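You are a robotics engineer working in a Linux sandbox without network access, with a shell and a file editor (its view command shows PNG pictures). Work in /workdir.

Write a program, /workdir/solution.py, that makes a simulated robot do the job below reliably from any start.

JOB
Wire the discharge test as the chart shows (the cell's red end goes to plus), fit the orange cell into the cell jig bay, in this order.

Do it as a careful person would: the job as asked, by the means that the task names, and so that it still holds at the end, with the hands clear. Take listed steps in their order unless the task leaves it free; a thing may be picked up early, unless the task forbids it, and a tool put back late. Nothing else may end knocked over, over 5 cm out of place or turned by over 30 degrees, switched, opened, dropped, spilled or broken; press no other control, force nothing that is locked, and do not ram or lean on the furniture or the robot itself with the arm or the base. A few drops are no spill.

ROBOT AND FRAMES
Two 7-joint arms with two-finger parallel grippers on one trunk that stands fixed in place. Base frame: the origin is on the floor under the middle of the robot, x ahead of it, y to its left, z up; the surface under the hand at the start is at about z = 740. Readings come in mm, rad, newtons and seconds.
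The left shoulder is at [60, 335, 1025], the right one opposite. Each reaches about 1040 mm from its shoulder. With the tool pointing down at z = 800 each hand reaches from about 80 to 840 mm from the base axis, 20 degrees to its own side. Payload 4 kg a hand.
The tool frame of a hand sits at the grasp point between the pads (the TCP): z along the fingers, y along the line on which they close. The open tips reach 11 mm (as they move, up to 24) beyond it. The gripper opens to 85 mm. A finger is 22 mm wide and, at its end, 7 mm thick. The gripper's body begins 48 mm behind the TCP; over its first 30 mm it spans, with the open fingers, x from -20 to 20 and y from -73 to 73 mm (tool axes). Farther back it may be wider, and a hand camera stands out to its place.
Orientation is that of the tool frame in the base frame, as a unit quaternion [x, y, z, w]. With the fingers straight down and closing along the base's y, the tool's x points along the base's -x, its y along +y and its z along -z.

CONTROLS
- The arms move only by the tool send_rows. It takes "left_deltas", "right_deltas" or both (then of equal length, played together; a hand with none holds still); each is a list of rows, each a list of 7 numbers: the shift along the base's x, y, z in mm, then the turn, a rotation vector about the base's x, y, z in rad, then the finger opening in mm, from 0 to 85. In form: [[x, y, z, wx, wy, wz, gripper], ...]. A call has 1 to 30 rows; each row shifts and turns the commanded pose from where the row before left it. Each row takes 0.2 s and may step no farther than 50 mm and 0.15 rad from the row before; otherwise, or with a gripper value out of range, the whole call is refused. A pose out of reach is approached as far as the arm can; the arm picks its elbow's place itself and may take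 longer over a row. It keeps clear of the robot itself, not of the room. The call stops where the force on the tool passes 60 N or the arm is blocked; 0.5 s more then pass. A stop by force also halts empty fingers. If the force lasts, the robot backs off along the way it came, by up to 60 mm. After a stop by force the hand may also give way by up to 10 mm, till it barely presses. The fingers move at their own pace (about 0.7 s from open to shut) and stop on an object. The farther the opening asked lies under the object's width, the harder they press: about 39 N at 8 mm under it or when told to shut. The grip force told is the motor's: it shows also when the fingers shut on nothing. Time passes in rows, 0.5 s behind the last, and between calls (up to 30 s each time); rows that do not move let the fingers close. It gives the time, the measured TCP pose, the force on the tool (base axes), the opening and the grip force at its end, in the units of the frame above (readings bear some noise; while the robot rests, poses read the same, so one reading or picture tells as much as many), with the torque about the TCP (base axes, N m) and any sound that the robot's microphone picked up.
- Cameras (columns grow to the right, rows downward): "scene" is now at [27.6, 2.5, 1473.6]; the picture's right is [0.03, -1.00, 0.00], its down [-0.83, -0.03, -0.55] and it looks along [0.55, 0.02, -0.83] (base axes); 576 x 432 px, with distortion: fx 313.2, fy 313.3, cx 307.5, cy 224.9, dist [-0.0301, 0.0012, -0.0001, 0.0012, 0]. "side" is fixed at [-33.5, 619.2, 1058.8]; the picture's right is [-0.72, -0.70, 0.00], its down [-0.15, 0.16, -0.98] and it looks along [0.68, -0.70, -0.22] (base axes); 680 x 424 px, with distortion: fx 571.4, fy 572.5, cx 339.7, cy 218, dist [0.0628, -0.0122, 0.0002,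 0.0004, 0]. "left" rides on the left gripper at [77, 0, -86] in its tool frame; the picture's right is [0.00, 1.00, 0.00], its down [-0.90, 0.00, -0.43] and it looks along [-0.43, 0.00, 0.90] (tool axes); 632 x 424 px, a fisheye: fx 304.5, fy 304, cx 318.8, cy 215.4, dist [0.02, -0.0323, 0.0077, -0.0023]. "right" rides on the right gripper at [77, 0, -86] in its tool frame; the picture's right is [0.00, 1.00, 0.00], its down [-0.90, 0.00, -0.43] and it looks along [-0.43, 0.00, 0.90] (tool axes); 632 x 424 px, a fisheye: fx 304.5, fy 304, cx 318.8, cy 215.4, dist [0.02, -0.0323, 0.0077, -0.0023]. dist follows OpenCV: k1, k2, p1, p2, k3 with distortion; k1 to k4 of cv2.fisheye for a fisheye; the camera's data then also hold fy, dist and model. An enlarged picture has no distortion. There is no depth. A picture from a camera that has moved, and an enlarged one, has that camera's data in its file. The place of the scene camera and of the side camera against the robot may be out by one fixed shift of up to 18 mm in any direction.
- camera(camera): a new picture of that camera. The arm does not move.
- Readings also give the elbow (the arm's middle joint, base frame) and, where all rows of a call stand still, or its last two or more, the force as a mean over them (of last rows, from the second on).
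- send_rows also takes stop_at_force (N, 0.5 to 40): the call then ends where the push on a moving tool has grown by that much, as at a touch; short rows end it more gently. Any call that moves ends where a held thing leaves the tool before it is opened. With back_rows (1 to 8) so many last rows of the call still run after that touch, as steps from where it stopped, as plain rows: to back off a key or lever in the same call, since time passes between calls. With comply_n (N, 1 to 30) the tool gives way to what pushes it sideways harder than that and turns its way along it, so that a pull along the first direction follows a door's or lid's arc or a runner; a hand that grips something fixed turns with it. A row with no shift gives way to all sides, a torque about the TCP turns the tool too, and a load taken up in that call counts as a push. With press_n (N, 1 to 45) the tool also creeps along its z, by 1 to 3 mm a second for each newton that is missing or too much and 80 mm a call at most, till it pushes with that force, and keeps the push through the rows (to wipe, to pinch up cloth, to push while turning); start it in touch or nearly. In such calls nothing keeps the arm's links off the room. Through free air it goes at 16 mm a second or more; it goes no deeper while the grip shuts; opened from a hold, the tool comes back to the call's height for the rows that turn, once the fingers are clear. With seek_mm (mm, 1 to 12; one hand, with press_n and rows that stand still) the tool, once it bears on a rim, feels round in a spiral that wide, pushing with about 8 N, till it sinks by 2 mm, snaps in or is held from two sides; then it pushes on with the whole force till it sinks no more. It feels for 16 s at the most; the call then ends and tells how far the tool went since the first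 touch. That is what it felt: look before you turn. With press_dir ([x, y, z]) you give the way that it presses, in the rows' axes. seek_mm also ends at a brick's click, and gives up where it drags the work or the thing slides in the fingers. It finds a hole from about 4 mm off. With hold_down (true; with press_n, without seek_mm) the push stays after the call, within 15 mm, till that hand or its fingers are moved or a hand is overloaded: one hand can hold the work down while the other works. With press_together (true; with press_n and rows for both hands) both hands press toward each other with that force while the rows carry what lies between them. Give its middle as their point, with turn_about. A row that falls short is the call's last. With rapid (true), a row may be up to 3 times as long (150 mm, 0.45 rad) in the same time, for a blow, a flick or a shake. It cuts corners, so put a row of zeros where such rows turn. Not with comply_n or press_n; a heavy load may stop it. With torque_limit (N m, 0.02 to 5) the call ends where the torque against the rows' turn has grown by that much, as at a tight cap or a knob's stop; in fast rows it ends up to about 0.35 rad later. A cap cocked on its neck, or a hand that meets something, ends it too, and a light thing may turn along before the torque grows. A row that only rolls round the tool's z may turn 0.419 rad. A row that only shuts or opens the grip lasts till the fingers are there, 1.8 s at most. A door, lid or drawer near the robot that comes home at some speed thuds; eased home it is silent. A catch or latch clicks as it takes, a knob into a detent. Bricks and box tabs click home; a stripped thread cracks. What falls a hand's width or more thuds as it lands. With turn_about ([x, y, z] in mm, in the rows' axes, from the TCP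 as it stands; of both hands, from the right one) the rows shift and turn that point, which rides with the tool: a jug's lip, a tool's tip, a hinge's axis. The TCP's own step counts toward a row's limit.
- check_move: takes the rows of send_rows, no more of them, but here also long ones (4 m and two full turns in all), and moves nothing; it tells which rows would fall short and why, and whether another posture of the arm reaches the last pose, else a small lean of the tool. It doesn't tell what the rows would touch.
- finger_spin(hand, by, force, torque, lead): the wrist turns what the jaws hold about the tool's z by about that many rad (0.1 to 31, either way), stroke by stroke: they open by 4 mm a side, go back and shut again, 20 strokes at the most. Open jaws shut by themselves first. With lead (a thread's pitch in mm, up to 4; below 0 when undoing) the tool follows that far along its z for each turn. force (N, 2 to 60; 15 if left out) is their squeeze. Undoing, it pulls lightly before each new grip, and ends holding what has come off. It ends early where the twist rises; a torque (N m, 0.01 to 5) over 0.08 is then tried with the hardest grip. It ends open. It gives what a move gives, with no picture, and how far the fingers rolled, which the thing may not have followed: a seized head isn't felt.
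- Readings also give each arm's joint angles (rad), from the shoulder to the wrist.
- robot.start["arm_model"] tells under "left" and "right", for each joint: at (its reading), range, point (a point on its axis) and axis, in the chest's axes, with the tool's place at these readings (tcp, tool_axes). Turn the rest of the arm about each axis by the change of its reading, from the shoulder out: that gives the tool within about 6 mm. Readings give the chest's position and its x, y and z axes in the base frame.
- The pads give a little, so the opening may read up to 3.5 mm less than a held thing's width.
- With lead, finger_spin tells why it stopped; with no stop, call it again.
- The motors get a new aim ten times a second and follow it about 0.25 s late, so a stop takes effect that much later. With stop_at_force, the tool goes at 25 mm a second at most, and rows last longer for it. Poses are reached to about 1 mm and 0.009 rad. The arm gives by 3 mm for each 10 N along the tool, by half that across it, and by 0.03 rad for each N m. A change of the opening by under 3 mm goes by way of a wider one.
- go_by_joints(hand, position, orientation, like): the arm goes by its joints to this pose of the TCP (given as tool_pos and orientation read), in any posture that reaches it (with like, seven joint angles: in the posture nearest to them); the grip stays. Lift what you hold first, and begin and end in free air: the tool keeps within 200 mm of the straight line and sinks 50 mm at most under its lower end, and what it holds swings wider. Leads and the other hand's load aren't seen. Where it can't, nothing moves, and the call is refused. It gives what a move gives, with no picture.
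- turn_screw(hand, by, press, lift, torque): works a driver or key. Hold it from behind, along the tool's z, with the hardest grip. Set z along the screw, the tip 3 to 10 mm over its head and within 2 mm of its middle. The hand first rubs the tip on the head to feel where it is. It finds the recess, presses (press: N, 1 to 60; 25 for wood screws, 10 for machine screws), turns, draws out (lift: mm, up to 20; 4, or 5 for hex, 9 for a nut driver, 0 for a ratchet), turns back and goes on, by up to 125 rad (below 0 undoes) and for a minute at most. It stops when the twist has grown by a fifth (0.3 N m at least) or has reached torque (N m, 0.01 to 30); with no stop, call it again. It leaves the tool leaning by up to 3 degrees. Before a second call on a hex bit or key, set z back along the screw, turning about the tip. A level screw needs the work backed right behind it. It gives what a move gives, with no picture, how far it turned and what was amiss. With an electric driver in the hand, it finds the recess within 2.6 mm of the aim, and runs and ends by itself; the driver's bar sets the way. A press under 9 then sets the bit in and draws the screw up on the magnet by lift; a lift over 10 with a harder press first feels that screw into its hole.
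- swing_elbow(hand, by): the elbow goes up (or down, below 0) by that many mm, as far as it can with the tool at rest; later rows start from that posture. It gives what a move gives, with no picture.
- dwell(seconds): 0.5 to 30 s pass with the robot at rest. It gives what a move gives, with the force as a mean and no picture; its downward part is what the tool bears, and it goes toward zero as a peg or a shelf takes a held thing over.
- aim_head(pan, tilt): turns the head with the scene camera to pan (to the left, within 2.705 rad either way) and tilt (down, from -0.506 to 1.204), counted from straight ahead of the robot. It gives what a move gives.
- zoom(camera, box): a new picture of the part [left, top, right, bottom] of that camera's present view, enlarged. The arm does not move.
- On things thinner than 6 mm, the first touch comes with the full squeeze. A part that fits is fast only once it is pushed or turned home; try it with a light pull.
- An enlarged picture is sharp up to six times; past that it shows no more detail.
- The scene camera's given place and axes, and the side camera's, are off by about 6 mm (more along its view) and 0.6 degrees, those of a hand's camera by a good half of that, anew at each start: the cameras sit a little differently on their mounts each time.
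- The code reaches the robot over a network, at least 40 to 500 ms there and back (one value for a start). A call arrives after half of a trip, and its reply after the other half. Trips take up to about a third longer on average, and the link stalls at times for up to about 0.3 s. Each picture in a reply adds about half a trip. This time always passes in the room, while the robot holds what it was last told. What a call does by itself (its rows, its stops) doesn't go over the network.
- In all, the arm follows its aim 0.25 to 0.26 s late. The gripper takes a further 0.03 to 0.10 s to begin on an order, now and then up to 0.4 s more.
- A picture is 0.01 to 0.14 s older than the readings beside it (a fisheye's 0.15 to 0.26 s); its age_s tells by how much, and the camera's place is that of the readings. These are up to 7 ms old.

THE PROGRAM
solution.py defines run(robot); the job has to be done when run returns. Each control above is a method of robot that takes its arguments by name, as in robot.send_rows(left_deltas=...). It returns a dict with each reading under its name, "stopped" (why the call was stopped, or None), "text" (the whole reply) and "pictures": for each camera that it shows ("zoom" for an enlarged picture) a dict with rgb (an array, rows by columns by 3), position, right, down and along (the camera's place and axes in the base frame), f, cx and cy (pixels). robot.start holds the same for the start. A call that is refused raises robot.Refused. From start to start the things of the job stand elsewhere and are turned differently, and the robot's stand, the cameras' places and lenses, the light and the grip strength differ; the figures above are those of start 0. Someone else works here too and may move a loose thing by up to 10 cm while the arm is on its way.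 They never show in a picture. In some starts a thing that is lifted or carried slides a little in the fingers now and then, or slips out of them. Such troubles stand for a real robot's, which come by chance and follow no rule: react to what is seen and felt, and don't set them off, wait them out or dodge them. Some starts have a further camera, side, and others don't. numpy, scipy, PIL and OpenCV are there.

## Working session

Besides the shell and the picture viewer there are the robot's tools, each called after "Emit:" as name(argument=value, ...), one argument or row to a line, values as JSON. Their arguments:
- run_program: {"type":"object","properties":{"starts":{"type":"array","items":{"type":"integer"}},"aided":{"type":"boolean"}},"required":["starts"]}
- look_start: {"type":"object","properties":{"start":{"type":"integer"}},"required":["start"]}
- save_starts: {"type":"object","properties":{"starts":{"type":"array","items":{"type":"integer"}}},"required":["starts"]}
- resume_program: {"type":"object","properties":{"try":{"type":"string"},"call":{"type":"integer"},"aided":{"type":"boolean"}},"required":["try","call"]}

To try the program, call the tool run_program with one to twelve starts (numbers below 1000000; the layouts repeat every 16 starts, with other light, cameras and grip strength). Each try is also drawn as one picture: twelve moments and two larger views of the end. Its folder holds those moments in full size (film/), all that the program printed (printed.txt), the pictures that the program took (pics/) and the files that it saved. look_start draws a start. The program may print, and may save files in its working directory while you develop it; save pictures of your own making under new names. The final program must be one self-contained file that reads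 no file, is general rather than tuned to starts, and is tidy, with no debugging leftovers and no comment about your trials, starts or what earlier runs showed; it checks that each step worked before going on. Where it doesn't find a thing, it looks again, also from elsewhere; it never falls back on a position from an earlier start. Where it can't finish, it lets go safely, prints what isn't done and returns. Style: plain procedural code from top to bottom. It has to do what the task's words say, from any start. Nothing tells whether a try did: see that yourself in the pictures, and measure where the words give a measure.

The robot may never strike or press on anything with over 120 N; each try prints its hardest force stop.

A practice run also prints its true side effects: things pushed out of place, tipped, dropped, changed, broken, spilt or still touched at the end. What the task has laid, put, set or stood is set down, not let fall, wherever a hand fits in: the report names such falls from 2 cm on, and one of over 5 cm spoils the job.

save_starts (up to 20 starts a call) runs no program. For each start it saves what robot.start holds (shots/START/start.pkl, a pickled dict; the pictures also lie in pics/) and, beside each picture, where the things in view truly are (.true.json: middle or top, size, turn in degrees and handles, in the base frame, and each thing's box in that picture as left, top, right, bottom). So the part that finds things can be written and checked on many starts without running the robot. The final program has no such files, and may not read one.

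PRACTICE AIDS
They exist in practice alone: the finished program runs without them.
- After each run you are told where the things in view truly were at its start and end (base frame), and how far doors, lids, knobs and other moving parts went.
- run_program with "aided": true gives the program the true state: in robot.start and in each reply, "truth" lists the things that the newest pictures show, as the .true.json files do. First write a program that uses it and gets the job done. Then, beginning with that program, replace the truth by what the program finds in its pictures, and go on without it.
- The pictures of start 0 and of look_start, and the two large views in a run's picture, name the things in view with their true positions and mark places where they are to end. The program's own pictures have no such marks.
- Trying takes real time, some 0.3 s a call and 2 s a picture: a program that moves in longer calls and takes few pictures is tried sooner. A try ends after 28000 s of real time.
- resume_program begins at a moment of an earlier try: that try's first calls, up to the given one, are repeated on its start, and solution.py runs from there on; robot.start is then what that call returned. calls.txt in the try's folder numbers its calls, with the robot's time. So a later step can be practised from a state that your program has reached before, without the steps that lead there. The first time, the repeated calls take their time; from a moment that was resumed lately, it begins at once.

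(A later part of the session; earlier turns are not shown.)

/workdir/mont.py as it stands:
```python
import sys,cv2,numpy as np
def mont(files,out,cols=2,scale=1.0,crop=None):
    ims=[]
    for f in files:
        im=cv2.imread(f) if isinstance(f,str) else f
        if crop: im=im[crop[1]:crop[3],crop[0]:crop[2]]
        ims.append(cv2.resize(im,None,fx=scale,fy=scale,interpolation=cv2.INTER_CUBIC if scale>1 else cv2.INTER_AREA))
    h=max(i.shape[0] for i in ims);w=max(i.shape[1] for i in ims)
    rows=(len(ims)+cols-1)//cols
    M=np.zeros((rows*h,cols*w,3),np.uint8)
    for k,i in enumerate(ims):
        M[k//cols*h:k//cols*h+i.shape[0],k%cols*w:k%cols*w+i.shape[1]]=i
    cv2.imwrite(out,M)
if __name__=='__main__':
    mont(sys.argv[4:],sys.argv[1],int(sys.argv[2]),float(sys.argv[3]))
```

View /workdir/v/a.png

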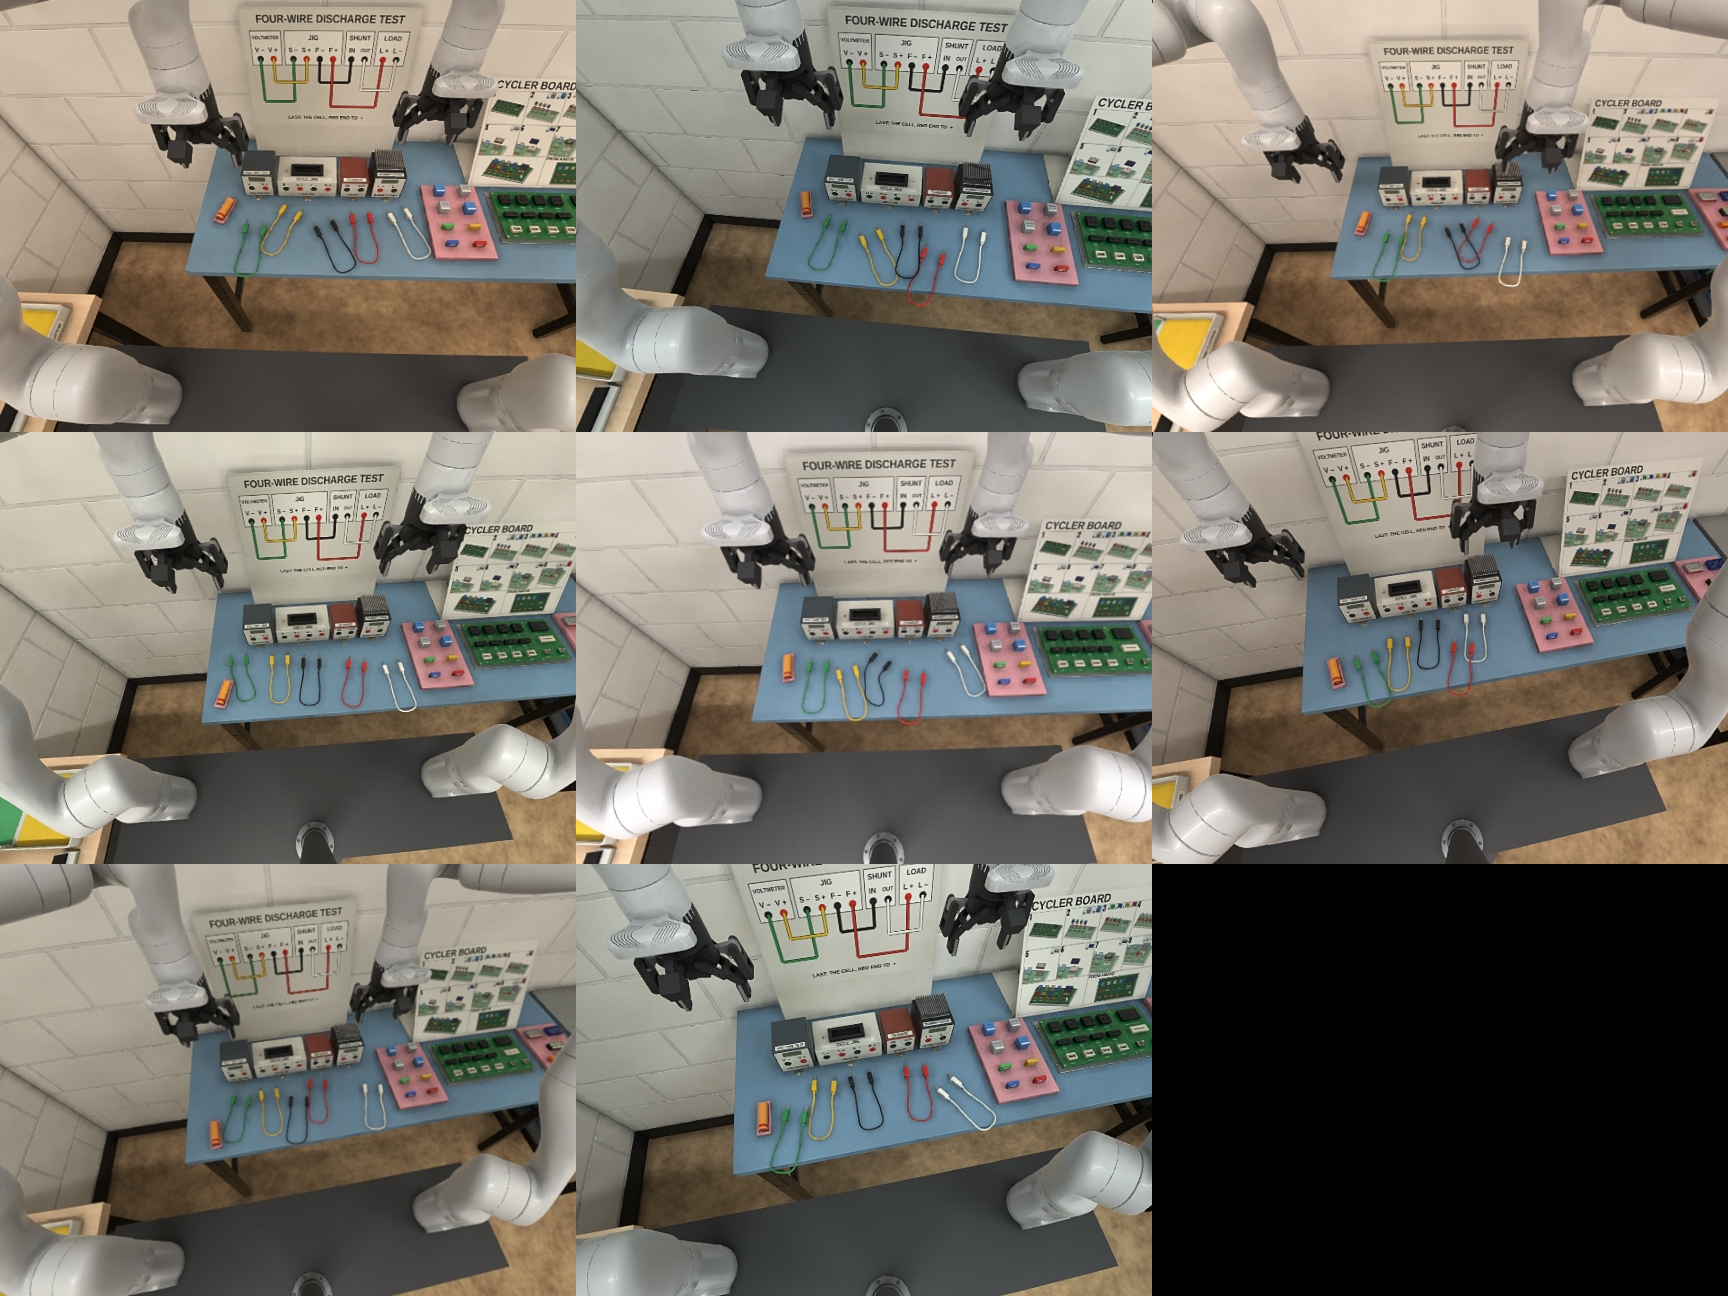

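View /workdir/v/b.png

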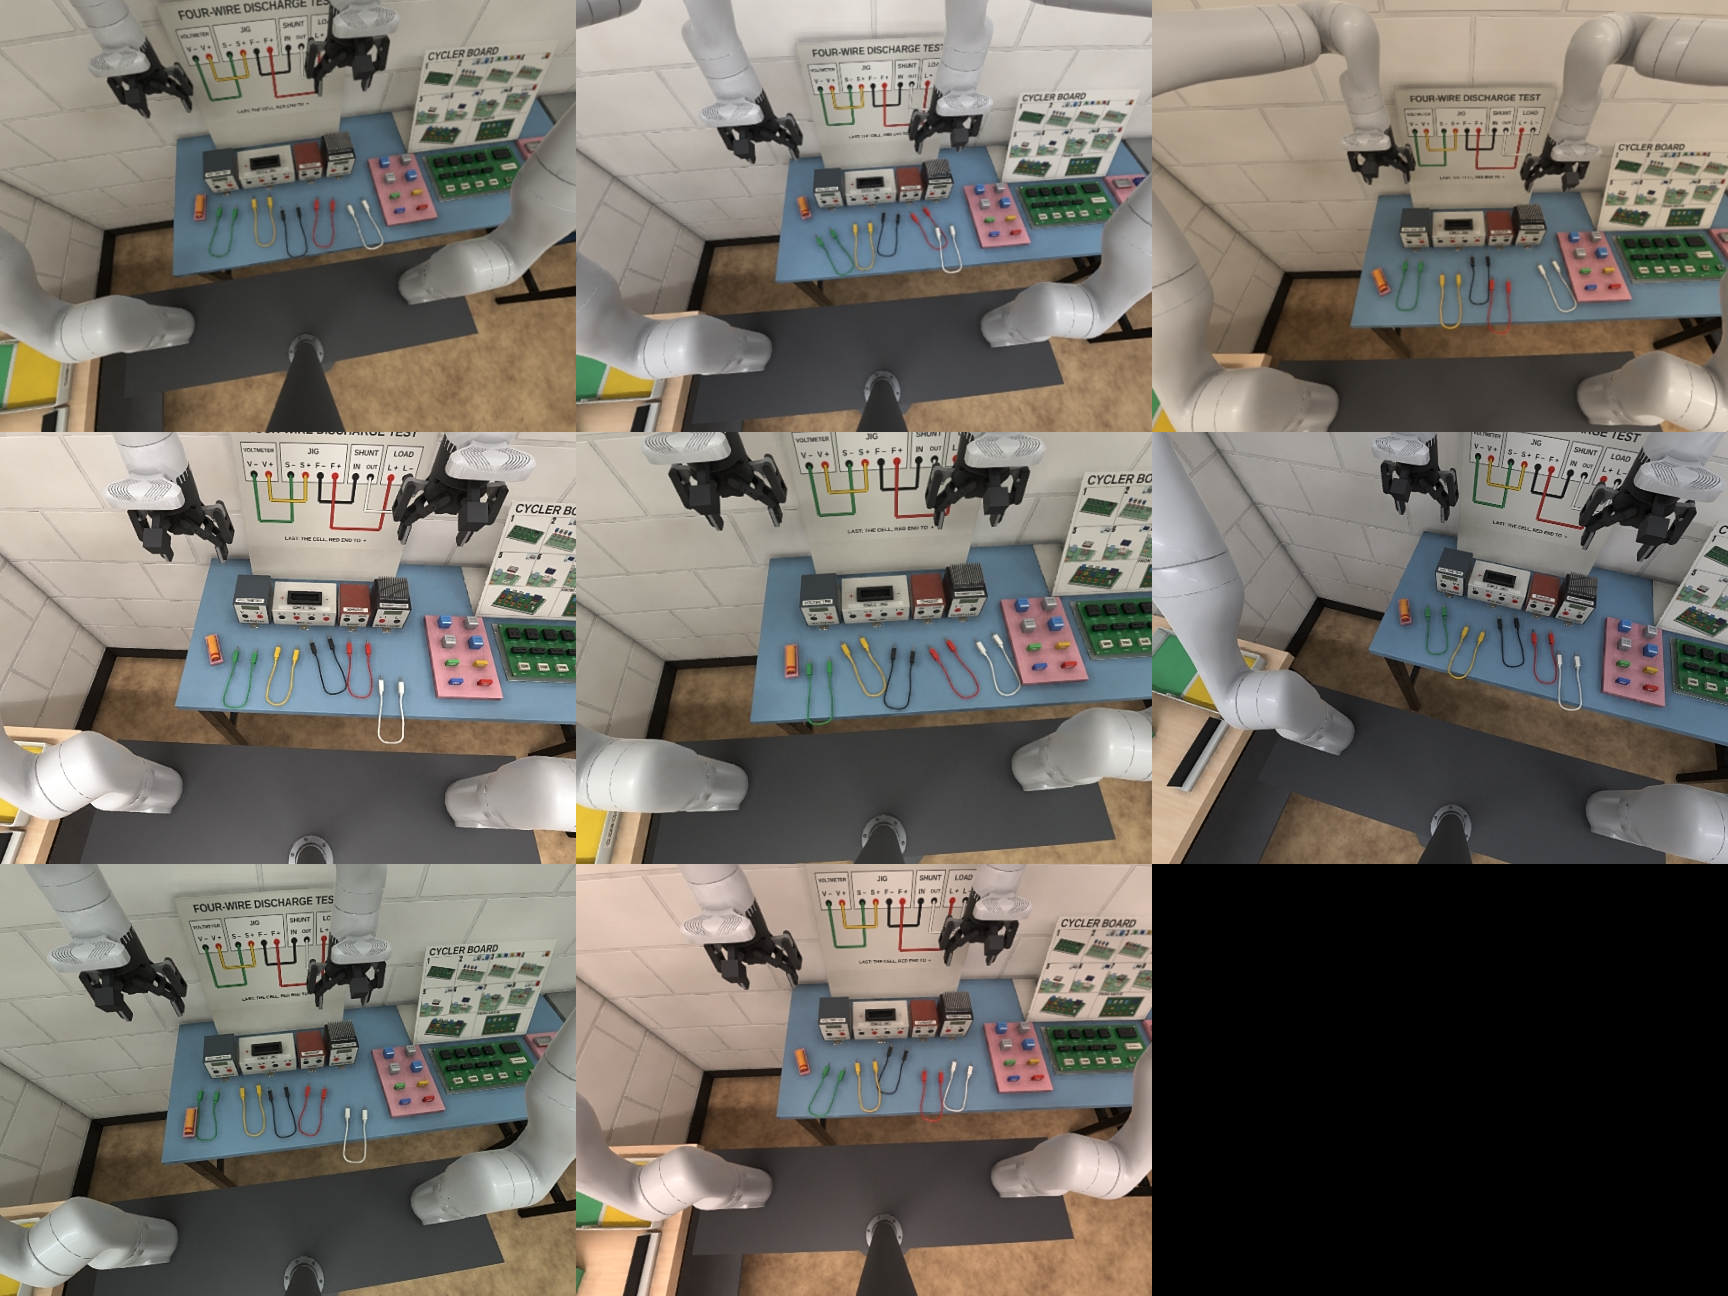

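View /workdir/v/c.png

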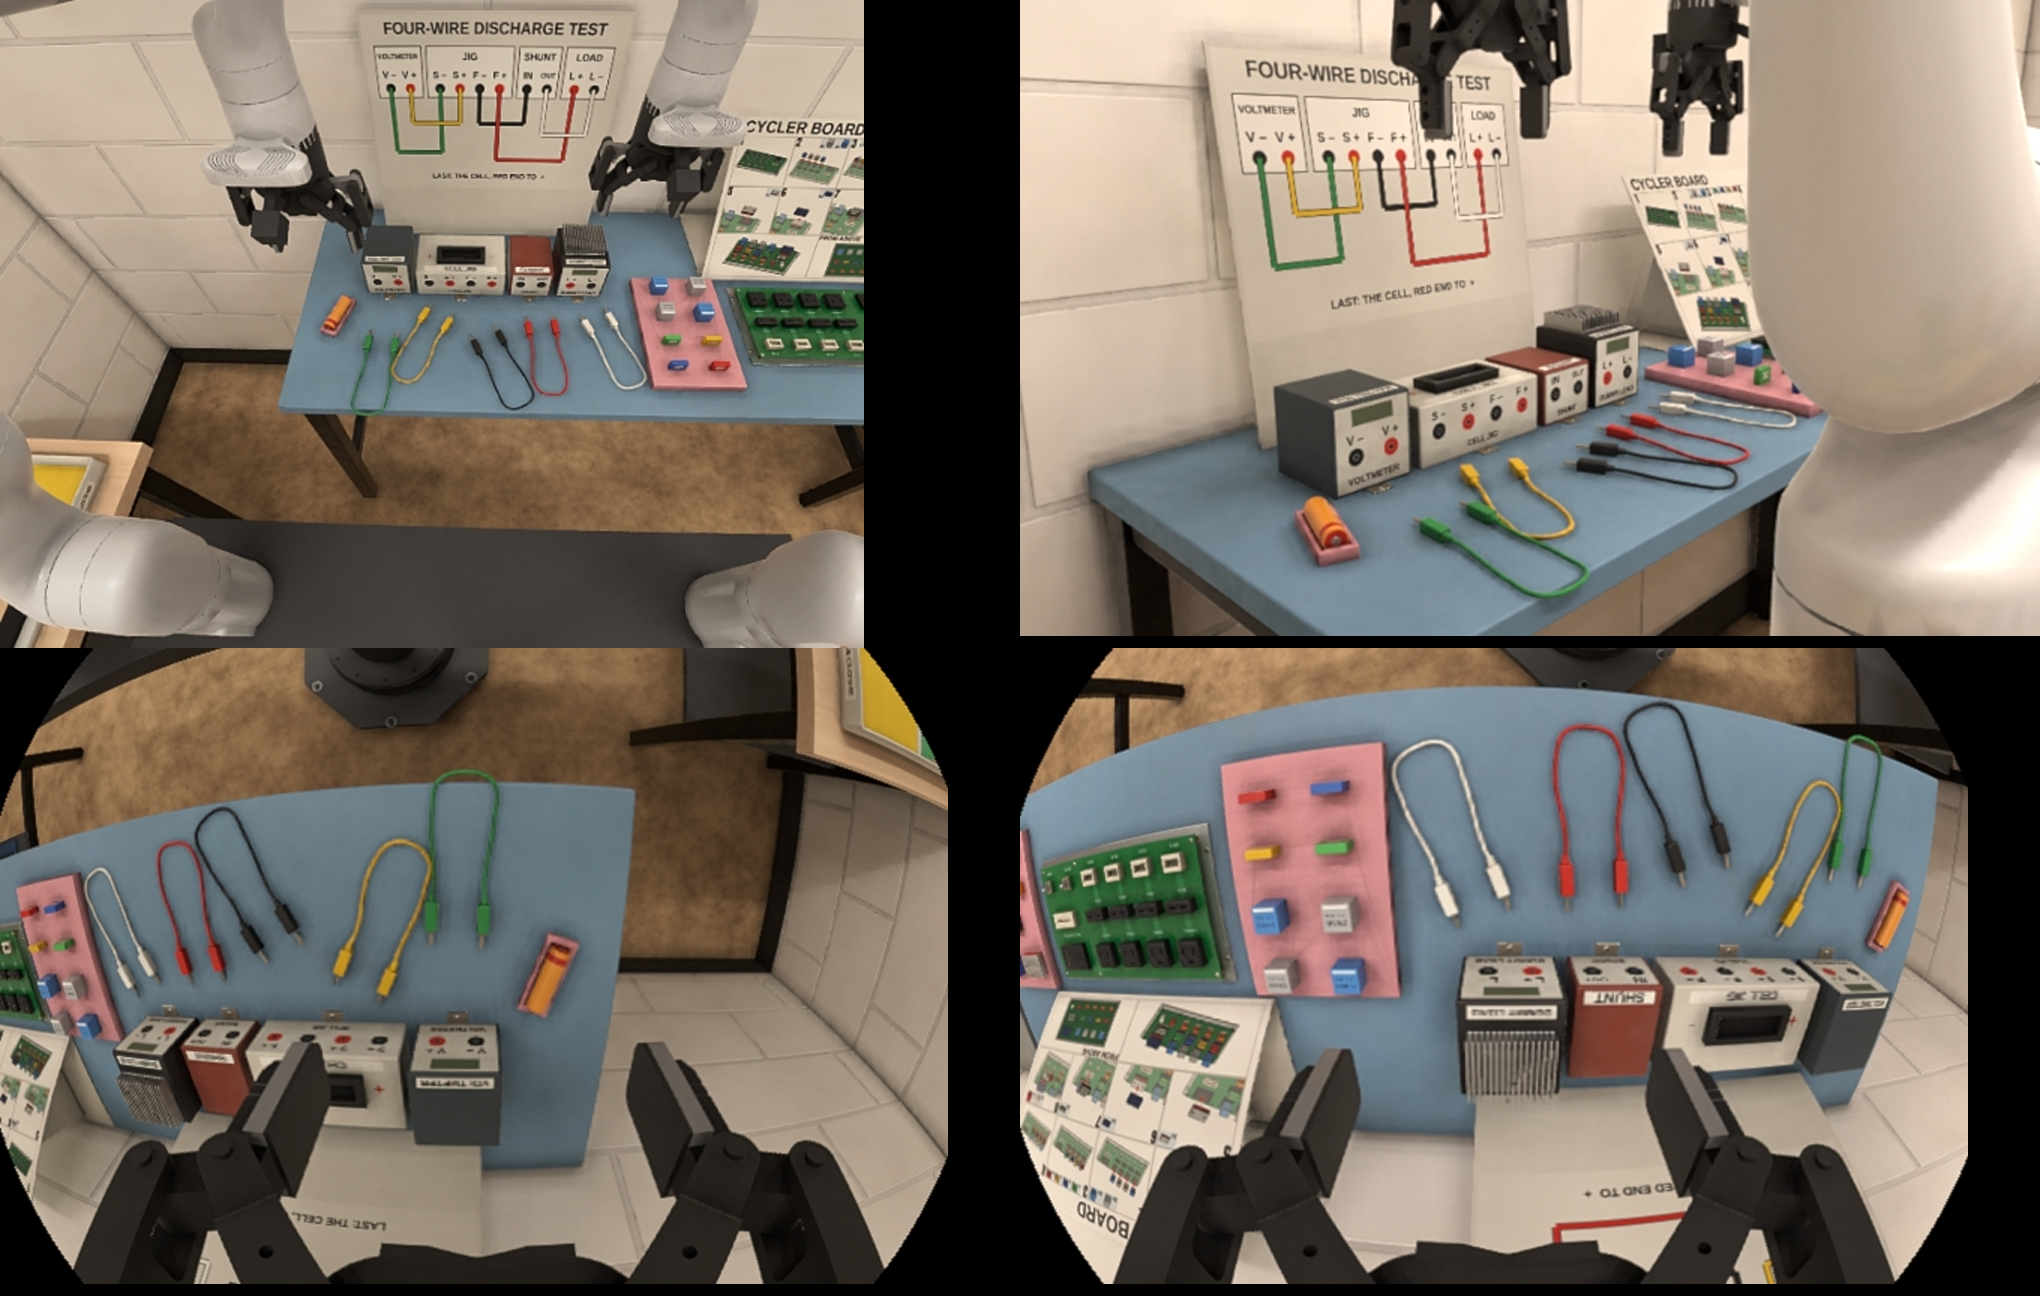

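```bash
cd /workdir; python3 -c "
import json,pickle,glob
for i in range(16):
    s=pickle.load(open(f'shots/{i}/start.pkl','rb'))
    T={}
    for f in glob.glob(f'shots/{i}/pics/*.true.json'):
        for t in json.load(open(f))['things']:
            T[(t['name'],tuple(t['centre']))]=t
    print(i,s['left_tool_pos'],s['right_tool_pos'],s['chest position'],s['head pan, tilt'],list(s['pictures']),s['pictures']['left']['rgb'].shape,s['pictures']['left']['f'],s['pictures']['left']['model'],s['pictures']['scene']['f'])
    print('   ',[(k[0][:3],[int(x) for x in k[1]],int(t['yaw'])) for k,t in T.items() if 'lead' not in k[0]])
"
python3 -c "
from mont import mont
mont([f'shots/{i}/pics/000_right.png' for i in range(1,13)],'v/a.png',3,1.0)
"
```

```text
0 [413.8, 200.5, 1075.8] [504.7, -201.4, 1055.5] [0.0, 0.1, 1025.0] [0.03, 0.988] ['scene', 'right', 'left', 'side'] (424, 632, 3) 304.5 fisheye 313.2
    [('gre', [487, 205, 746], -94), ('gre', [484, 155, 746], -93), ('yel', [553, 103, 746], -116), ('yel', [531, 58, 746], -116), ('bla', [483, 9, 746], -65), ('bla', [504, -37, 746], -65), ('red', [526, -91, 746], -85), ('red', [530, -141, 746], -85), ('whi', [531, -200, 746], -69), ('whi', [549, -247, 746], -69), ('ora', [540, 271, 754], -109)]
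1 [419.1, 189.3, 1120.3] [436.5, -144.8, 1108.8] [-0.0, 0.1, 1024.7] [0.098, 1.08] ['scene', 'right', 'left', 'side'] (424, 632, 3) 304.5 fisheye 292.6
    [('gre', [428, 211, 746], -101), ('gre', [419, 162, 746], -100), ('yel', [380, 105, 746], -62), ('yel', [403, 61, 746], -62), ('bla', [423, -3, 746], -88), ('bla', [424, -53, 746], -88), ('red', [360, -68, 746], -106), ('red', [346, -116, 746], -106), ('whi', [432, -179, 746], -101), ('whi', [422, -228, 746], -101), ('ora', [474, 284, 754], -74)]
2 [459.8, 289.5, 1031.9] [427.6, -169.2, 1080.5] [0.1, 0.1, 1024.7] [-0.045, 0.984] ['scene', 'right', 'left', 'side'] (424, 632, 3) 304.5 fisheye 278.1
    [('gre', [480, 195, 746], -100), ('gre', [472, 146, 746], -100), ('yel', [550, 129, 746], -103), ('yel', [539, 80, 746], -103), ('bla', [495, 8, 746], -69), ('bla', [510, -39, 746], -70), ('red', [528, -88, 746], -118), ('red', [505, -133, 746], -117), ('whi', [455, -181, 746], -107), ('whi', [440, -229, 746], -107), ('ora', [529, 275, 754], -98)]
3 [414.2, 199.7, 1101.0] [405.6, -216.5, 1119.9] [0.1, -0.1, 1024.5] [-0.068, 1.044] ['scene', 'right', 'left', 'side'] (424, 632, 3) 304.5 fisheye 262.8
    [('gre', [447, 226, 746], -86), ('gre', [451, 176, 746], -86), ('yel', [440, 93, 746], -91), ('yel', [439, 43, 746], -91), ('bla', [426, -7, 746], -97), ('bla', [420, -57, 746], -97), ('red', [409, -149, 746], -105), ('red', [396, -197, 746], -105), ('whi', [381, -258, 746], -84), ('whi', [386, -307, 746], -84), ('ora', [331, 235, 754], -104)]
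4 [421.8, 182.9, 1073.9] [501.8, -208.1, 1017.6] [-0.0, -0.0, 1024.7] [-0.024, 1.065] ['scene', 'right', 'left', 'side'] (424, 632, 3) 304.5 fisheye 272.0
    [('gre', [413, 204, 746], -92), ('gre', [411, 154, 746], -92), ('yel', [383, 118, 746], -76), ('yel', [395, 69, 746], -76), ('bla', [438, 12, 746], -127), ('bla', [408, -28, 746], -127), ('red', [377, -78, 746], -102), ('red', [367, -127, 746], -102), ('whi', [435, -211, 746], -66), ('whi', [456, -256, 746], -66), ('ora', [403, 265, 754], -83)]
5 [470.7, 271.6, 1037.8] [436.2, -145.5, 1077.7] [-0.1, -0.0, 1024.8] [-0.202, 1.103] ['scene', 'right', 'left', 'side'] (424, 632, 3) 304.5 fisheye 300.9
    [('gre', [416, 199, 746], -76), ('gre', [428, 151, 746], -76), ('yel', [462, 104, 746], -96), ('yel', [457, 54, 746], -96), ('bla', [509, 9, 746], -100), ('bla', [500, -40, 746], -100), ('red', [417, -72, 746], -106), ('red', [403, -120, 746], -106), ('whi', [505, -125, 746], -101), ('whi', [496, -174, 746], -101), ('ora', [393, 256, 754], -79)]
6 [441.7, 128.0, 1063.0] [476.5, -261.9, 1023.8] [0.0, 0.0, 1024.8] [-0.176, 1.03] ['scene', 'right', 'left', 'side'] (424, 632, 3) 304.5 fisheye 264.3
    [('gre', [484, 151, 746], -107), ('gre', [470, 103, 746], -107), ('yel', [485, 64, 746], -90), ('yel', [485, 14, 746], -90), ('bla', [447, -28, 746], -102), ('bla', [437, -77, 746], -102), ('red', [500, -99, 746], -104), ('red', [489, -147, 746], -103), ('whi', [449, -269, 746], -102), ('whi', [438, -318, 746], -102), ('ora', [368, 208, 754], -86)]
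7 [422.2, 182.4, 1096.4] [471.2, -271.0, 1083.7] [-0.1, -0.1, 1024.6] [-0.199, 1.066] ['scene', 'right', 'left', 'side'] (424, 632, 3) 304.5 fisheye 326.3
    [('gre', [378, 166, 746], -108), ('gre', [364, 122, 746], -105), ('yel', [446, 90, 746], -99), ('yel', [435, 41, 746], -102), ('bla', [440, -2, 746], -86), ('bla', [443, -52, 746], -86), ('red', [440, -149, 746], -97), ('red', [433, -199, 746], -97), ('whi', [360, -220, 746], -58), ('whi', [386, -262, 746], -58), ('ora', [373, 221, 754], -91)]
8 [496.4, 221.3, 1045.9] [433.8, -152.4, 1103.1] [0.0, 0.0, 1024.8] [-0.166, 1.201] ['scene', 'right', 'left', 'side'] (424, 632, 3) 304.5 fisheye 253.7
    [('gre', [384, 201, 746], -105), ('gre', [372, 153, 746], -105), ('yel', [395, 93, 746], -91), ('yel', [395, 43, 746], -91), ('bla', [344, 9, 746], -88), ('bla', [345, -41, 746], -88), ('red', [362, -102, 746], -102), ('red', [351, -151, 746], -102), ('whi', [326, -201, 746], -79), ('whi', [336, -251, 746], -79), ('ora', [403, 262, 754], -93)]
9 [417.0, 193.5, 1080.8] [426.1, -172.7, 1066.6] [0.0, -0.0, 1024.5] [-0.096, 1.066] ['scene', 'right', 'left', 'side'] (424, 632, 3) 304.5 fisheye 249.8
    [('gre', [373, 168, 746], -61), ('gre', [397, 124, 746], -61), ('yel', [411, 49, 746], -90), ('yel', [411, -1, 746], -90), ('bla', [448, -50, 746], -102), ('bla', [438, -99, 746], -102), ('red', [436, -149, 746], -67), ('red', [455, -195, 746], -67), ('whi', [374, -221, 747], -91), ('whi', [376, -271, 746], -90), ('ora', [502, 224, 754], -73)]
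10 [518.1, 163.7, 1034.0] [492.5, -230.1, 1022.8] [0.2, -0.3, 1024.9] [-0.024, 0.922] ['scene', 'right', 'left', 'side'] (424, 632, 3) 304.5 fisheye 256.1
    [('gre', [437, 160, 746], -95), ('gre', [433, 110, 746], -95), ('yel', [386, 42, 746], -90), ('yel', [386, -8, 746], -90), ('bla', [447, -54, 746], -89), ('bla', [449, -104, 746], -89), ('red', [367, -108, 746], -97), ('red', [360, -158, 746], -97), ('whi', [412, -267, 746], -75), ('whi', [425, -315, 746], -75), ('ora', [378, 230, 754], -62)]
11 [405.8, 215.8, 1089.0] [425.6, -173.5, 1123.3] [0.1, 0.1, 1024.8] [0.047, 1.087] ['scene', 'right', 'left', 'side'] (424, 632, 3) 304.5 fisheye 309.2
    [('gre', [400, 213, 746], -94), ('gre', [396, 163, 746], -94), ('yel', [415, 104, 746], -97), ('yel', [409, 54, 746], -97), ('bla', [432, 13, 746], -72), ('bla', [448, -35, 746], -72), ('red', [436, -86, 746], -89), ('red', [436, -136, 746], -89), ('whi', [331, -163, 746], -93), ('whi', [328, -213, 746], -93), ('ora', [410, 275, 754], -69)]
12 [422.0, 182.8, 1114.3] [426.1, -172.4, 1086.6] [-0.1, 0.1, 1024.8] [-0.056, 1.122] ['scene', 'right', 'left', 'side'] (424, 632, 3) 304.5 fisheye 318.5
    [('gre', [330, 162, 746], -88), ('gre', [332, 112, 746], -88), ('yel', [377, 74, 746], -66), ('yel', [392, 26, 746], -67), ('bla', [359, -51, 746], -101), ('bla', [347, -97, 746], -102), ('red', [350, -147, 746], -66), ('red', [371, -193, 746], -66), ('whi', [361, -268, 746], -69), ('whi', [379, -315, 746], -69), ('ora', [348, 206, 754], -85)]
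13 [498.3, 217.1, 1061.3] [436.0, -146.5, 1120.2] [0.1, 0.0, 1024.8] [0.269, 1.119] ['scene', 'right', 'left', 'side'] (424, 632, 3) 304.5 fisheye 286.0
    [('gre', [468, 224, 746], -71), ('gre', [484, 177, 746], -71), ('yel', [434, 96, 746], -95), ('yel', [430, 46, 746], -95), ('bla', [489, 8, 746], -71), ('bla', [506, -40, 746], -71), ('red', [469, -98, 746], -76), ('red', [481, -147, 746], -76), ('whi', [418, -177, 746], -80), ('whi', [427, -227, 746], -80), ('ora', [445, 289, 754], -64)]
14 [406.7, 214.4, 1117.3] [437.2, -142.6, 1072.6] [-0.0, -0.1, 1024.8] [-0.131, 1.052] ['scene', 'right', 'left', 'side'] (424, 632, 3) 304.5 fisheye 275.8
    [('gre', [448, 250, 746], -101), ('gre', [438, 201, 746], -101), ('yel', [442, 126, 746], -86), ('yel', [445, 76, 746], -86), ('bla', [423, 43, 746], -84), ('bla', [428, -7, 746], -84), ('red', [423, -73, 746], -107), ('red', [408, -121, 746], -107), ('whi', [335, -177, 746], -103), ('whi', [323, -226, 746], -103), ('ora', [355, 273, 754], -92)]
15 [412.7, 203.1, 1083.0] [502.4, -207.8, 1041.3] [0.0, -0.1, 1025.0] [-0.038, 1.178] ['scene', 'right', 'left', 'side'] (424, 632, 3) 304.5 fisheye 263.5
    [('gre', [396, 156, 746], -109), ('gre', [379, 109, 746], -109), ('yel', [403, 63, 746], -85), ('yel', [406, 9, 746], -85), ('bla', [457, -40, 746], -108), ('bla', [442, -87, 746], -108), ('red', [368, -138, 746], -97), ('red', [362, -188, 746], -97), ('whi', [396, -232, 746], -109), ('whi', [380, -279, 746], -109), ('ora', [423, 233, 754], -72)]
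```

View /workdir/v/a.png

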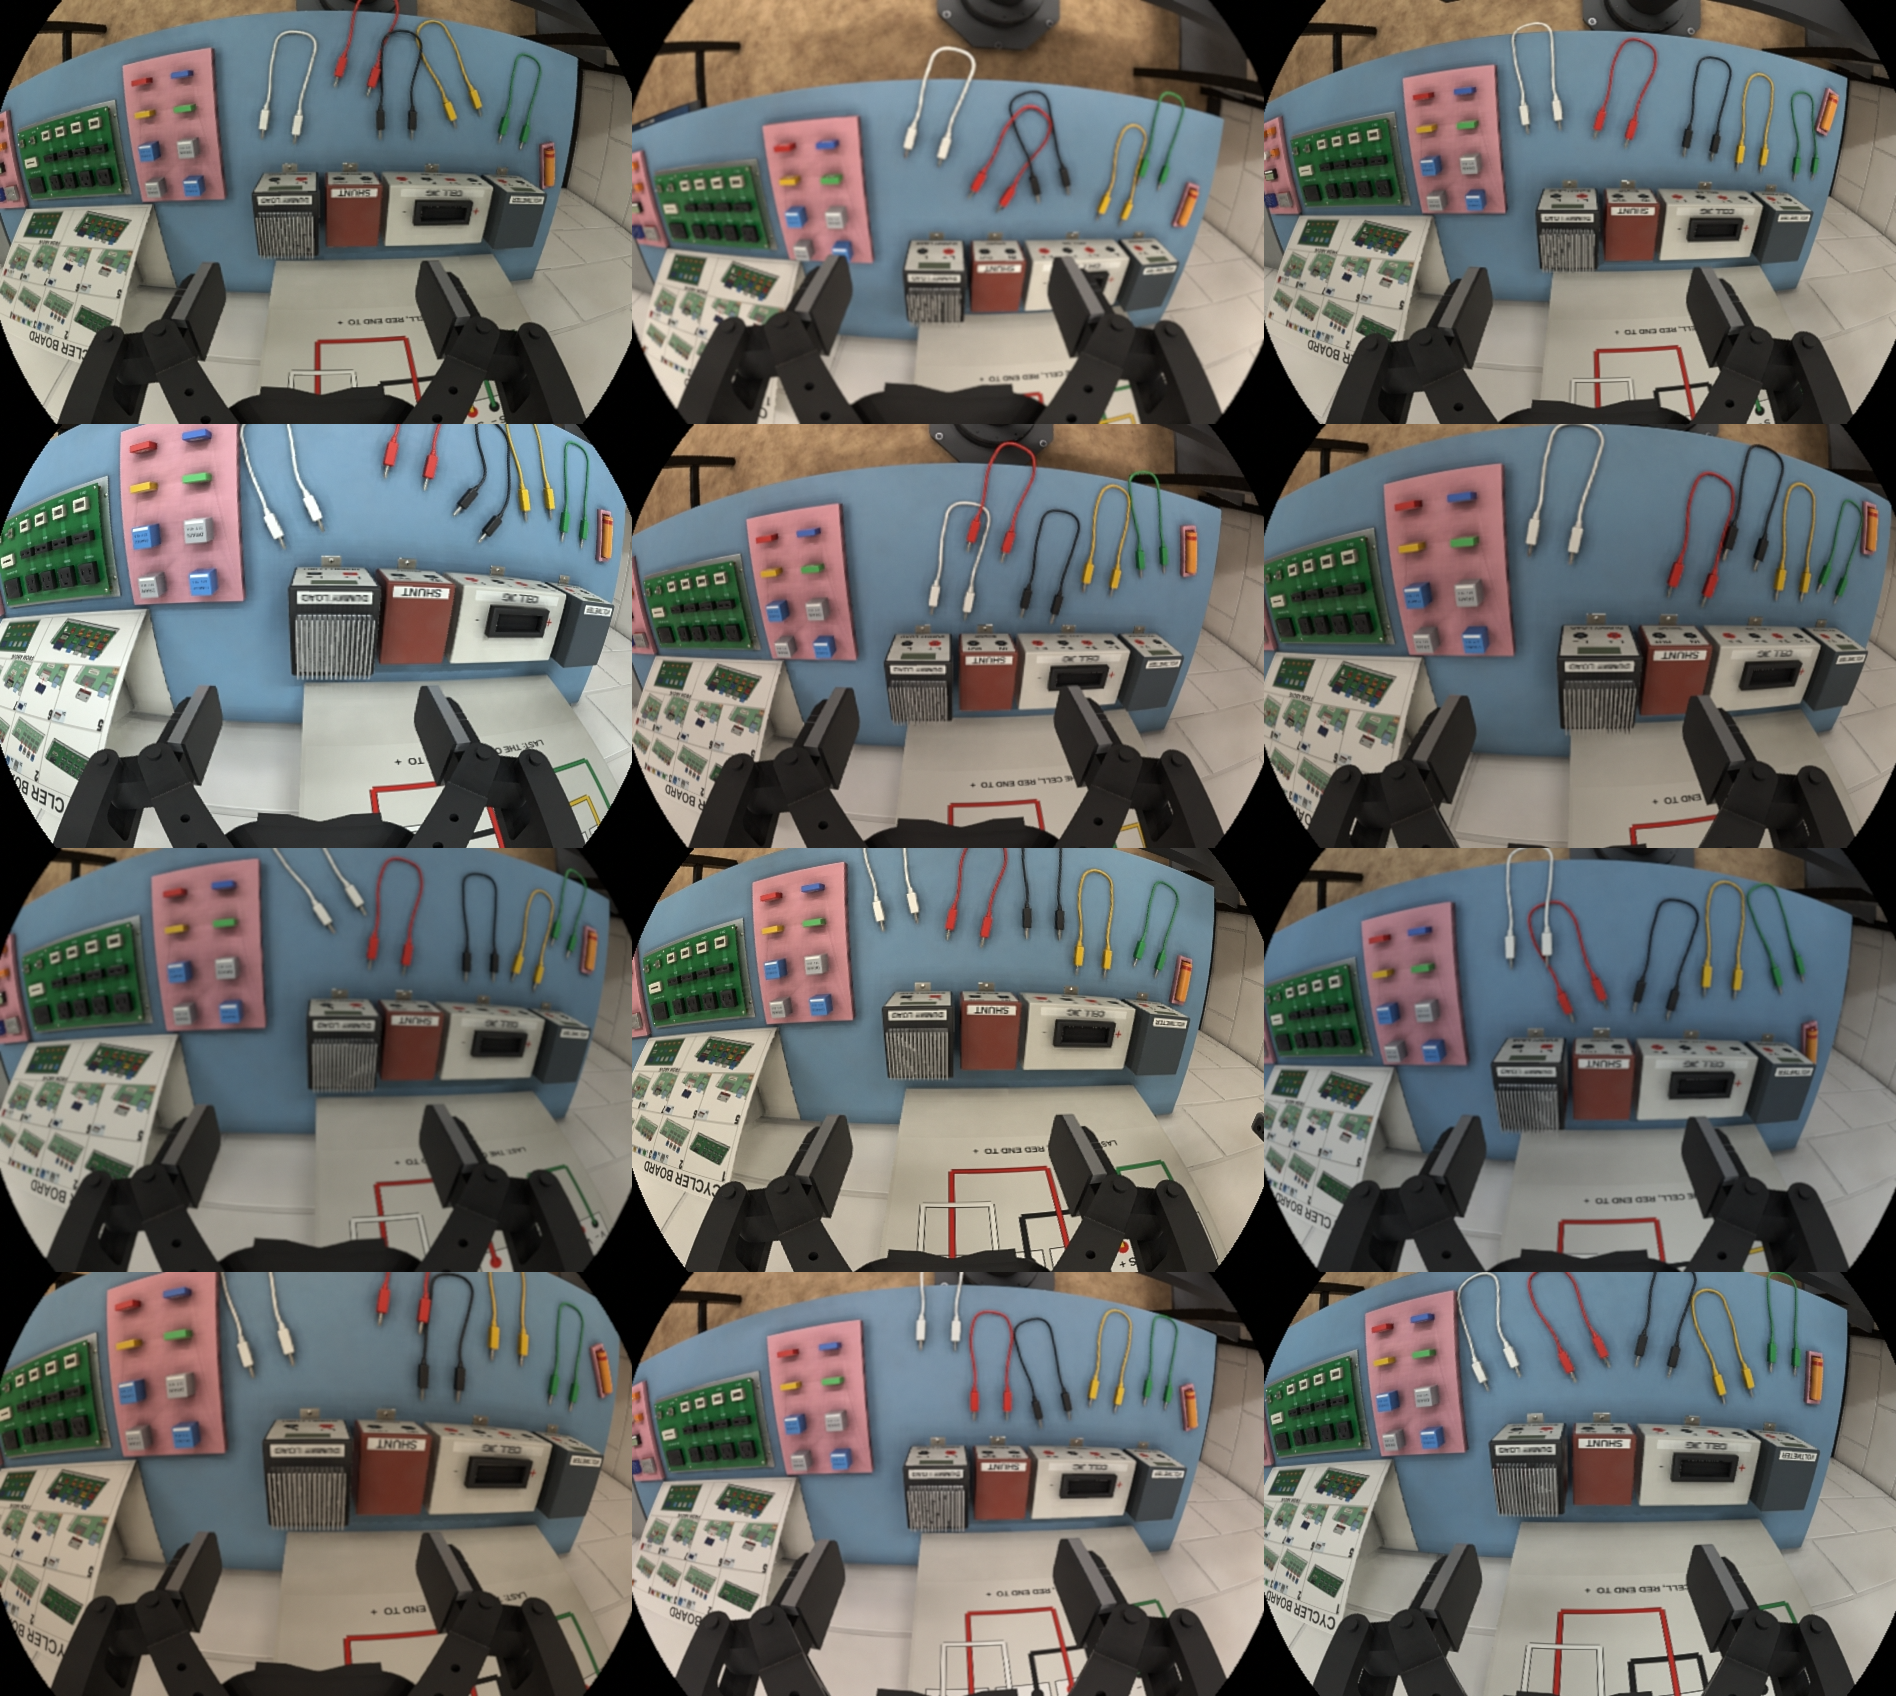

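```bash
cd /workdir; cat > xlib.py <<'E'
import numpy as np, cv2, pickle, time
from scipy.spatial.transform import Rotation as Rot
DOWN=np.diag([-1.,1,-1])
def ori(yaw=0,lean=0):
    # lean>0: fingers point forward
    return Rot.from_euler('z',yaw,degrees=True).as_matrix()@Rot.from_euler('y',-lean,degrees=True).as_matrix()@DOWN
class X:
    def __init__(s,robot):
        s.r=robot; s.last=robot.start; s.log=[]
        s.p={h:np.array(robot.start[h+'_tool_pos'],float) for h in('left','right')}
        s.R={h:Rot.from_quat(robot.start[h+'_orientation']).as_matrix() for h in('left','right')}
        s.g={h:min(85,max(0,robot.start[h+'_grip_width'])) for h in('left','right')}
    def move(s,h,p=None,R=None,g=None,step=40,astep=.14,still=0,**kw):
        p=s.p[h] if p is None else np.array(p,float); R=s.R[h] if R is None else R
        if g is not None: s.g[h]=g
        d=p-s.p[h]; w=Rot.from_matrix(R@s.R[h].T).as_rotvec()
        n=int(max(1,np.ceil(np.linalg.norm(d)/step),np.ceil(np.linalg.norm(w)/astep)))
        rows=[[*map(float,d/n),*map(float,w/n),s.g[h]]]*n+[[0,0,0,0,0,0,s.g[h]]]*still
        for i in range(0,len(rows),30):
            t=time.time()
            r=s.r.send_rows(**{h+'_deltas':rows[i:i+30]},**kw)
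        s.p[h]=p;s.R[h]=R;s.last=r
        print('move',h,p.round(1),'->',r[h+'_tool_pos'],'F',r[h+'_ft_force'],'g',r[h+'_grip_width'],r[h+'_finger_force'],r['stopped'],list(r.get('pictures',{})),'t',r['clock'])
        if r['stopped']:
            s.p[h]=np.array(r[h+'_tool_pos'],float)
        return r
    def cam(s,c,tag=''):
        r=s.r.camera(camera=c); s.log.append((tag,r,s.last)); return r
    def zoom(s,c,box,tag=''):
        r=s.r.zoom(camera=c,box=[int(b) for b in box]); s.log.append((tag,r,s.last)); return r
    def save(s,n='log.pkl'):
        pickle.dump(s.log,open(n,'wb'))
E
cat > mk.sh <<'E'
#!/bin/bash
cat xlib.py $1 > solution.py
E
chmod +x mk.sh
cat > e1.py <<'E'
def run(robot):
    x=X(robot)
    print(robot.start.get('truth'))
    r=x.zoom('scene',[230,130,420,220])
    print(r['text']); print({k:v for k,v in r['pictures']['zoom'].items() if k!='rgb'}, r['pictures']['zoom']['rgb'].shape, r.keys())
    r=x.move('right',[450,-330,1050])
    print(r['text'])
    x.move('left',[520,110,880],ori(0,20))
    r=x.cam('left');print(r['text'])
    r=x.zoom('left',[216,60,416,210]);print(r['text'])
    print({k:v for k,v in r['pictures']['zoom'].items() if k!='rgb'}, r['pictures']['zoom']['rgb'].shape, r.keys())
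    x.move('left',[540,110,830],ori(0,20))
    x.cam('left')
    x.zoom('left',[166,80,466,280])
    x.move('left',[540,-60,830],ori(0,20))
    x.cam('left')
    x.zoom('left',[166,80,466,280])
    x.move('left',[540,-60,900],ori(0,0))
    x.move('left',[650,38,900],ori(0,0))
    x.cam('left')
    x.zoom('left',[216,60,416,210])
    x.move('left',[540,271,900],ori(0,0))
    x.move('left',[540,271,830],ori(0,0))
    x.cam('left')
    x.zoom('left',[216,60,416,210])
    x.move('left',[487,180,800],ori(0,0),g=30)
    x.cam('left')
    x.zoom('left',[216,60,416,210])
    x.move('left',[487,180,900],ori(0,0),g=0,still=4)
    x.cam('left')
    x.zoom('left',[216,160,416,310])
    x.cam('side')
    x.save()
E
./mk.sh e1.py
```

```text
(no output)
```

Emit:
run_program(
  starts=[0],
  aided=true,
)

```text
start 0: the program ran to its end; ended at 16 s after 26 calls; force stops 0; side effects: none; picture: runs/002_start0/film.png
truly, at the start (base frame, mm): green jumper lead middle [392.0, 186.0, 743.0]; green plug middle [487.0, 205.0, 746.0], turned -94.0 degrees; green plug middle [484.0, 155.0, 746.0], turned -93.0 degrees; yellow jumper lead middle [456.0, 118.0, 743.0]; yellow plug middle [553.0, 103.0, 746.0], turned -116.0 degrees; yellow plug middle [531.0, 58.0, 746.0], turned -116.0 degrees; black jumper lead middle [409.0, -54.0, 743.0]; black plug middle [483.0, 9.0, 746.0], turned -65.0 degrees; black plug middle [504.0, -37.0, 746.0], turned -65.0 degrees; red jumper lead middle [435.0, -124.0, 743.0]; red plug middle [526.0, -91.0, 746.0], turned -85.0 degrees; red plug middle [530.0, -141.0, 746.0], turned -85.0 degrees; white jumper lead middle [452.0, -256.0, 743.0]; white plug middle [531.0, -200.0, 746.0], turned -69.0 degrees; white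 plug middle [549.0, -247.0, 746.0], turned -69.0 degrees; orange cell middle [540.0, 271.0, 754.0], turned -109.0 degrees
truly, at the end (base frame, mm): green jumper lead middle [392.0, 186.0, 743.0]; green plug middle [487.0, 205.0, 746.0], turned -94.0 degrees; green plug middle [484.0, 155.0, 746.0], turned -93.0 degrees; yellow jumper lead middle [456.0, 118.0, 743.0]; yellow plug middle [553.0, 103.0, 746.0], turned -116.0 degrees; yellow plug middle [531.0, 58.0, 746.0], turned -116.0 degrees; black jumper lead middle [409.0, -54.0, 743.0]; black plug middle [483.0, 9.0, 746.0], turned -65.0 degrees; black plug middle [504.0, -37.0, 746.0], turned -65.0 degrees; red jumper lead middle [435.0, -124.0, 743.0]; red plug middle [526.0, -91.0, 746.0], turned -85.0 degrees; red plug middle [530.0, -141.0, 746.0], turned -85.0 degrees; white jumper lead middle [452.0, -256.0, 743.0]; white plug middle [531.0, -200.0, 746.0], turned -69.0 degrees; white plug middle [549.0, -247.0, 746.0], turned -69.0 degrees; orange cell middle [540.0, 271.0, 754.0], turned -109.0 degrees
 1473.6]), 'right': array([ 0.0299, -0.9996,  0.    ]), 'down': array([-0.834 , -0.025 , -0.5512]), 'along': array([ 0.5509,  0.0165, -0.8344]), 'f': 944.8, 'cx': 234.9, 'cy': 368.8, 'age_s': 0.023} (435, 576, 3) dict_keys(['stopped', 'text', '3.02 times; it has an f, cx and cy of its own', 'truth', 'pictures'])
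move right [ 450. -330. 1050.] -> [447.2, -330.5, 1048.2] F [-0.3, -0.4, 0.0] g 85.3 0.0 None [] t 1.5
clock: 1.5
left_tool_pos: [413.8, 200.5, 1075.8]
left_orientation: [0.0, 1.0, 0.0, 0.0]
left_ft_force: [1.1, -0.6, -0.3]
left_wrist_torque: [0.01, 0.02, 0.02]
left_grip_width: 85.4
left_finger_force: 0.0
left_joint angles: [0.049, 0.18, -0.361, 1.576, 0.065, 1.398, 2.724]
left_elbow: [133.4, 331.4, 1440.2]
right_tool_pos: [447.2, -330.5, 1048.2]
right_orientation: [0.0, 1.0, 0.002, 0.001]
right_ft_force: [-0.3, -0.4, 0.0]
right_wrist_torque: [0.02, 0.0, 0.02]
right_grip_width: 85.3
right_finger_force: 0.0
right_joint angles: [-0.768, 0.358, -1.049, 1.606, 0.312, 1.358, 2.822]
right_elbow: [154.8, -434.0, 1420.5]
right joints allow a turn about the tool's z of: [6.283, -1.047]
chest position: [0.0, 0.1, 1025.0]
chest axes: [[1.0, 0.0, 0.0], [0.0, 1.0, 0.0], [0.0, 0.0, 1.0]]
head pan, tilt: [0.03, 0.988]
move left [520. 110. 880.] -> [518.2, 110.0, 878.0] F [-0.5, 0.0, -0.4] g 85.4 0.0 None [] t 3.6
taken
2.77 times; it has an f, cx and cy of its own
{'position': array([416.3, 109.5, 933.4]), 'right': array([1.3e-03, 1.0e+00, 2.0e-04]), 'down': array([ 0.7013, -0.0011,  0.7128]), 'along': array([ 0.7128, -0.0008, -0.7013]), 'f': 844.5, 'cx': 325.4, 'cy': 569.9, 'age_s': 0.24} (632, 632, 3) dict_keys(['stopped', 'text', '2.77 times; it has an f, cx and cy of its own', 'truth', 'pictures'])
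move left [540. 110. 830.] -> [541.9, 109.0, 832.3] F [-0.1, 0.1, 0.2] g 85.4 0.1 None [] t 4.7
move left [540. -60. 830.] -> [539.9, -63.3, 833.9] F [0.4, -0.6, 0.1] g 85.4 0.0 None [] t 6.4
move left [540. -60. 900.] -> [539.9, -59.1, 899.8] F [0.0, -0.8, 0.5] g 85.4 0.0 None [] t 7.8
move left [650.  38. 900.] -> [650.5, 41.0, 896.7] F [-1.0, 1.1, -0.2] g 85.4 0.1 None [] t 9.3
move left [540. 271. 900.] -> [540.3, 272.1, 900.9] F [0.4, -0.3, 0.4] g 85.4 0.1 None [] t 11.4
move left [540. 271. 830.] -> [538.9, 271.6, 830.2] F [0.8, -0.7, -0.1] g 85.4 0.0 None [] t 12.4
move left [487. 180. 800.] -> [487.1, 180.1, 798.2] F [0.5, -0.2, -0.9] g 29.5 0.0 None [] t 13.8
move left [487. 180. 900.] -> [484.9, 179.2, 898.4] F [0.4, -0.3, -0.7] g 0.1 31.0 None [] t 16.0
```

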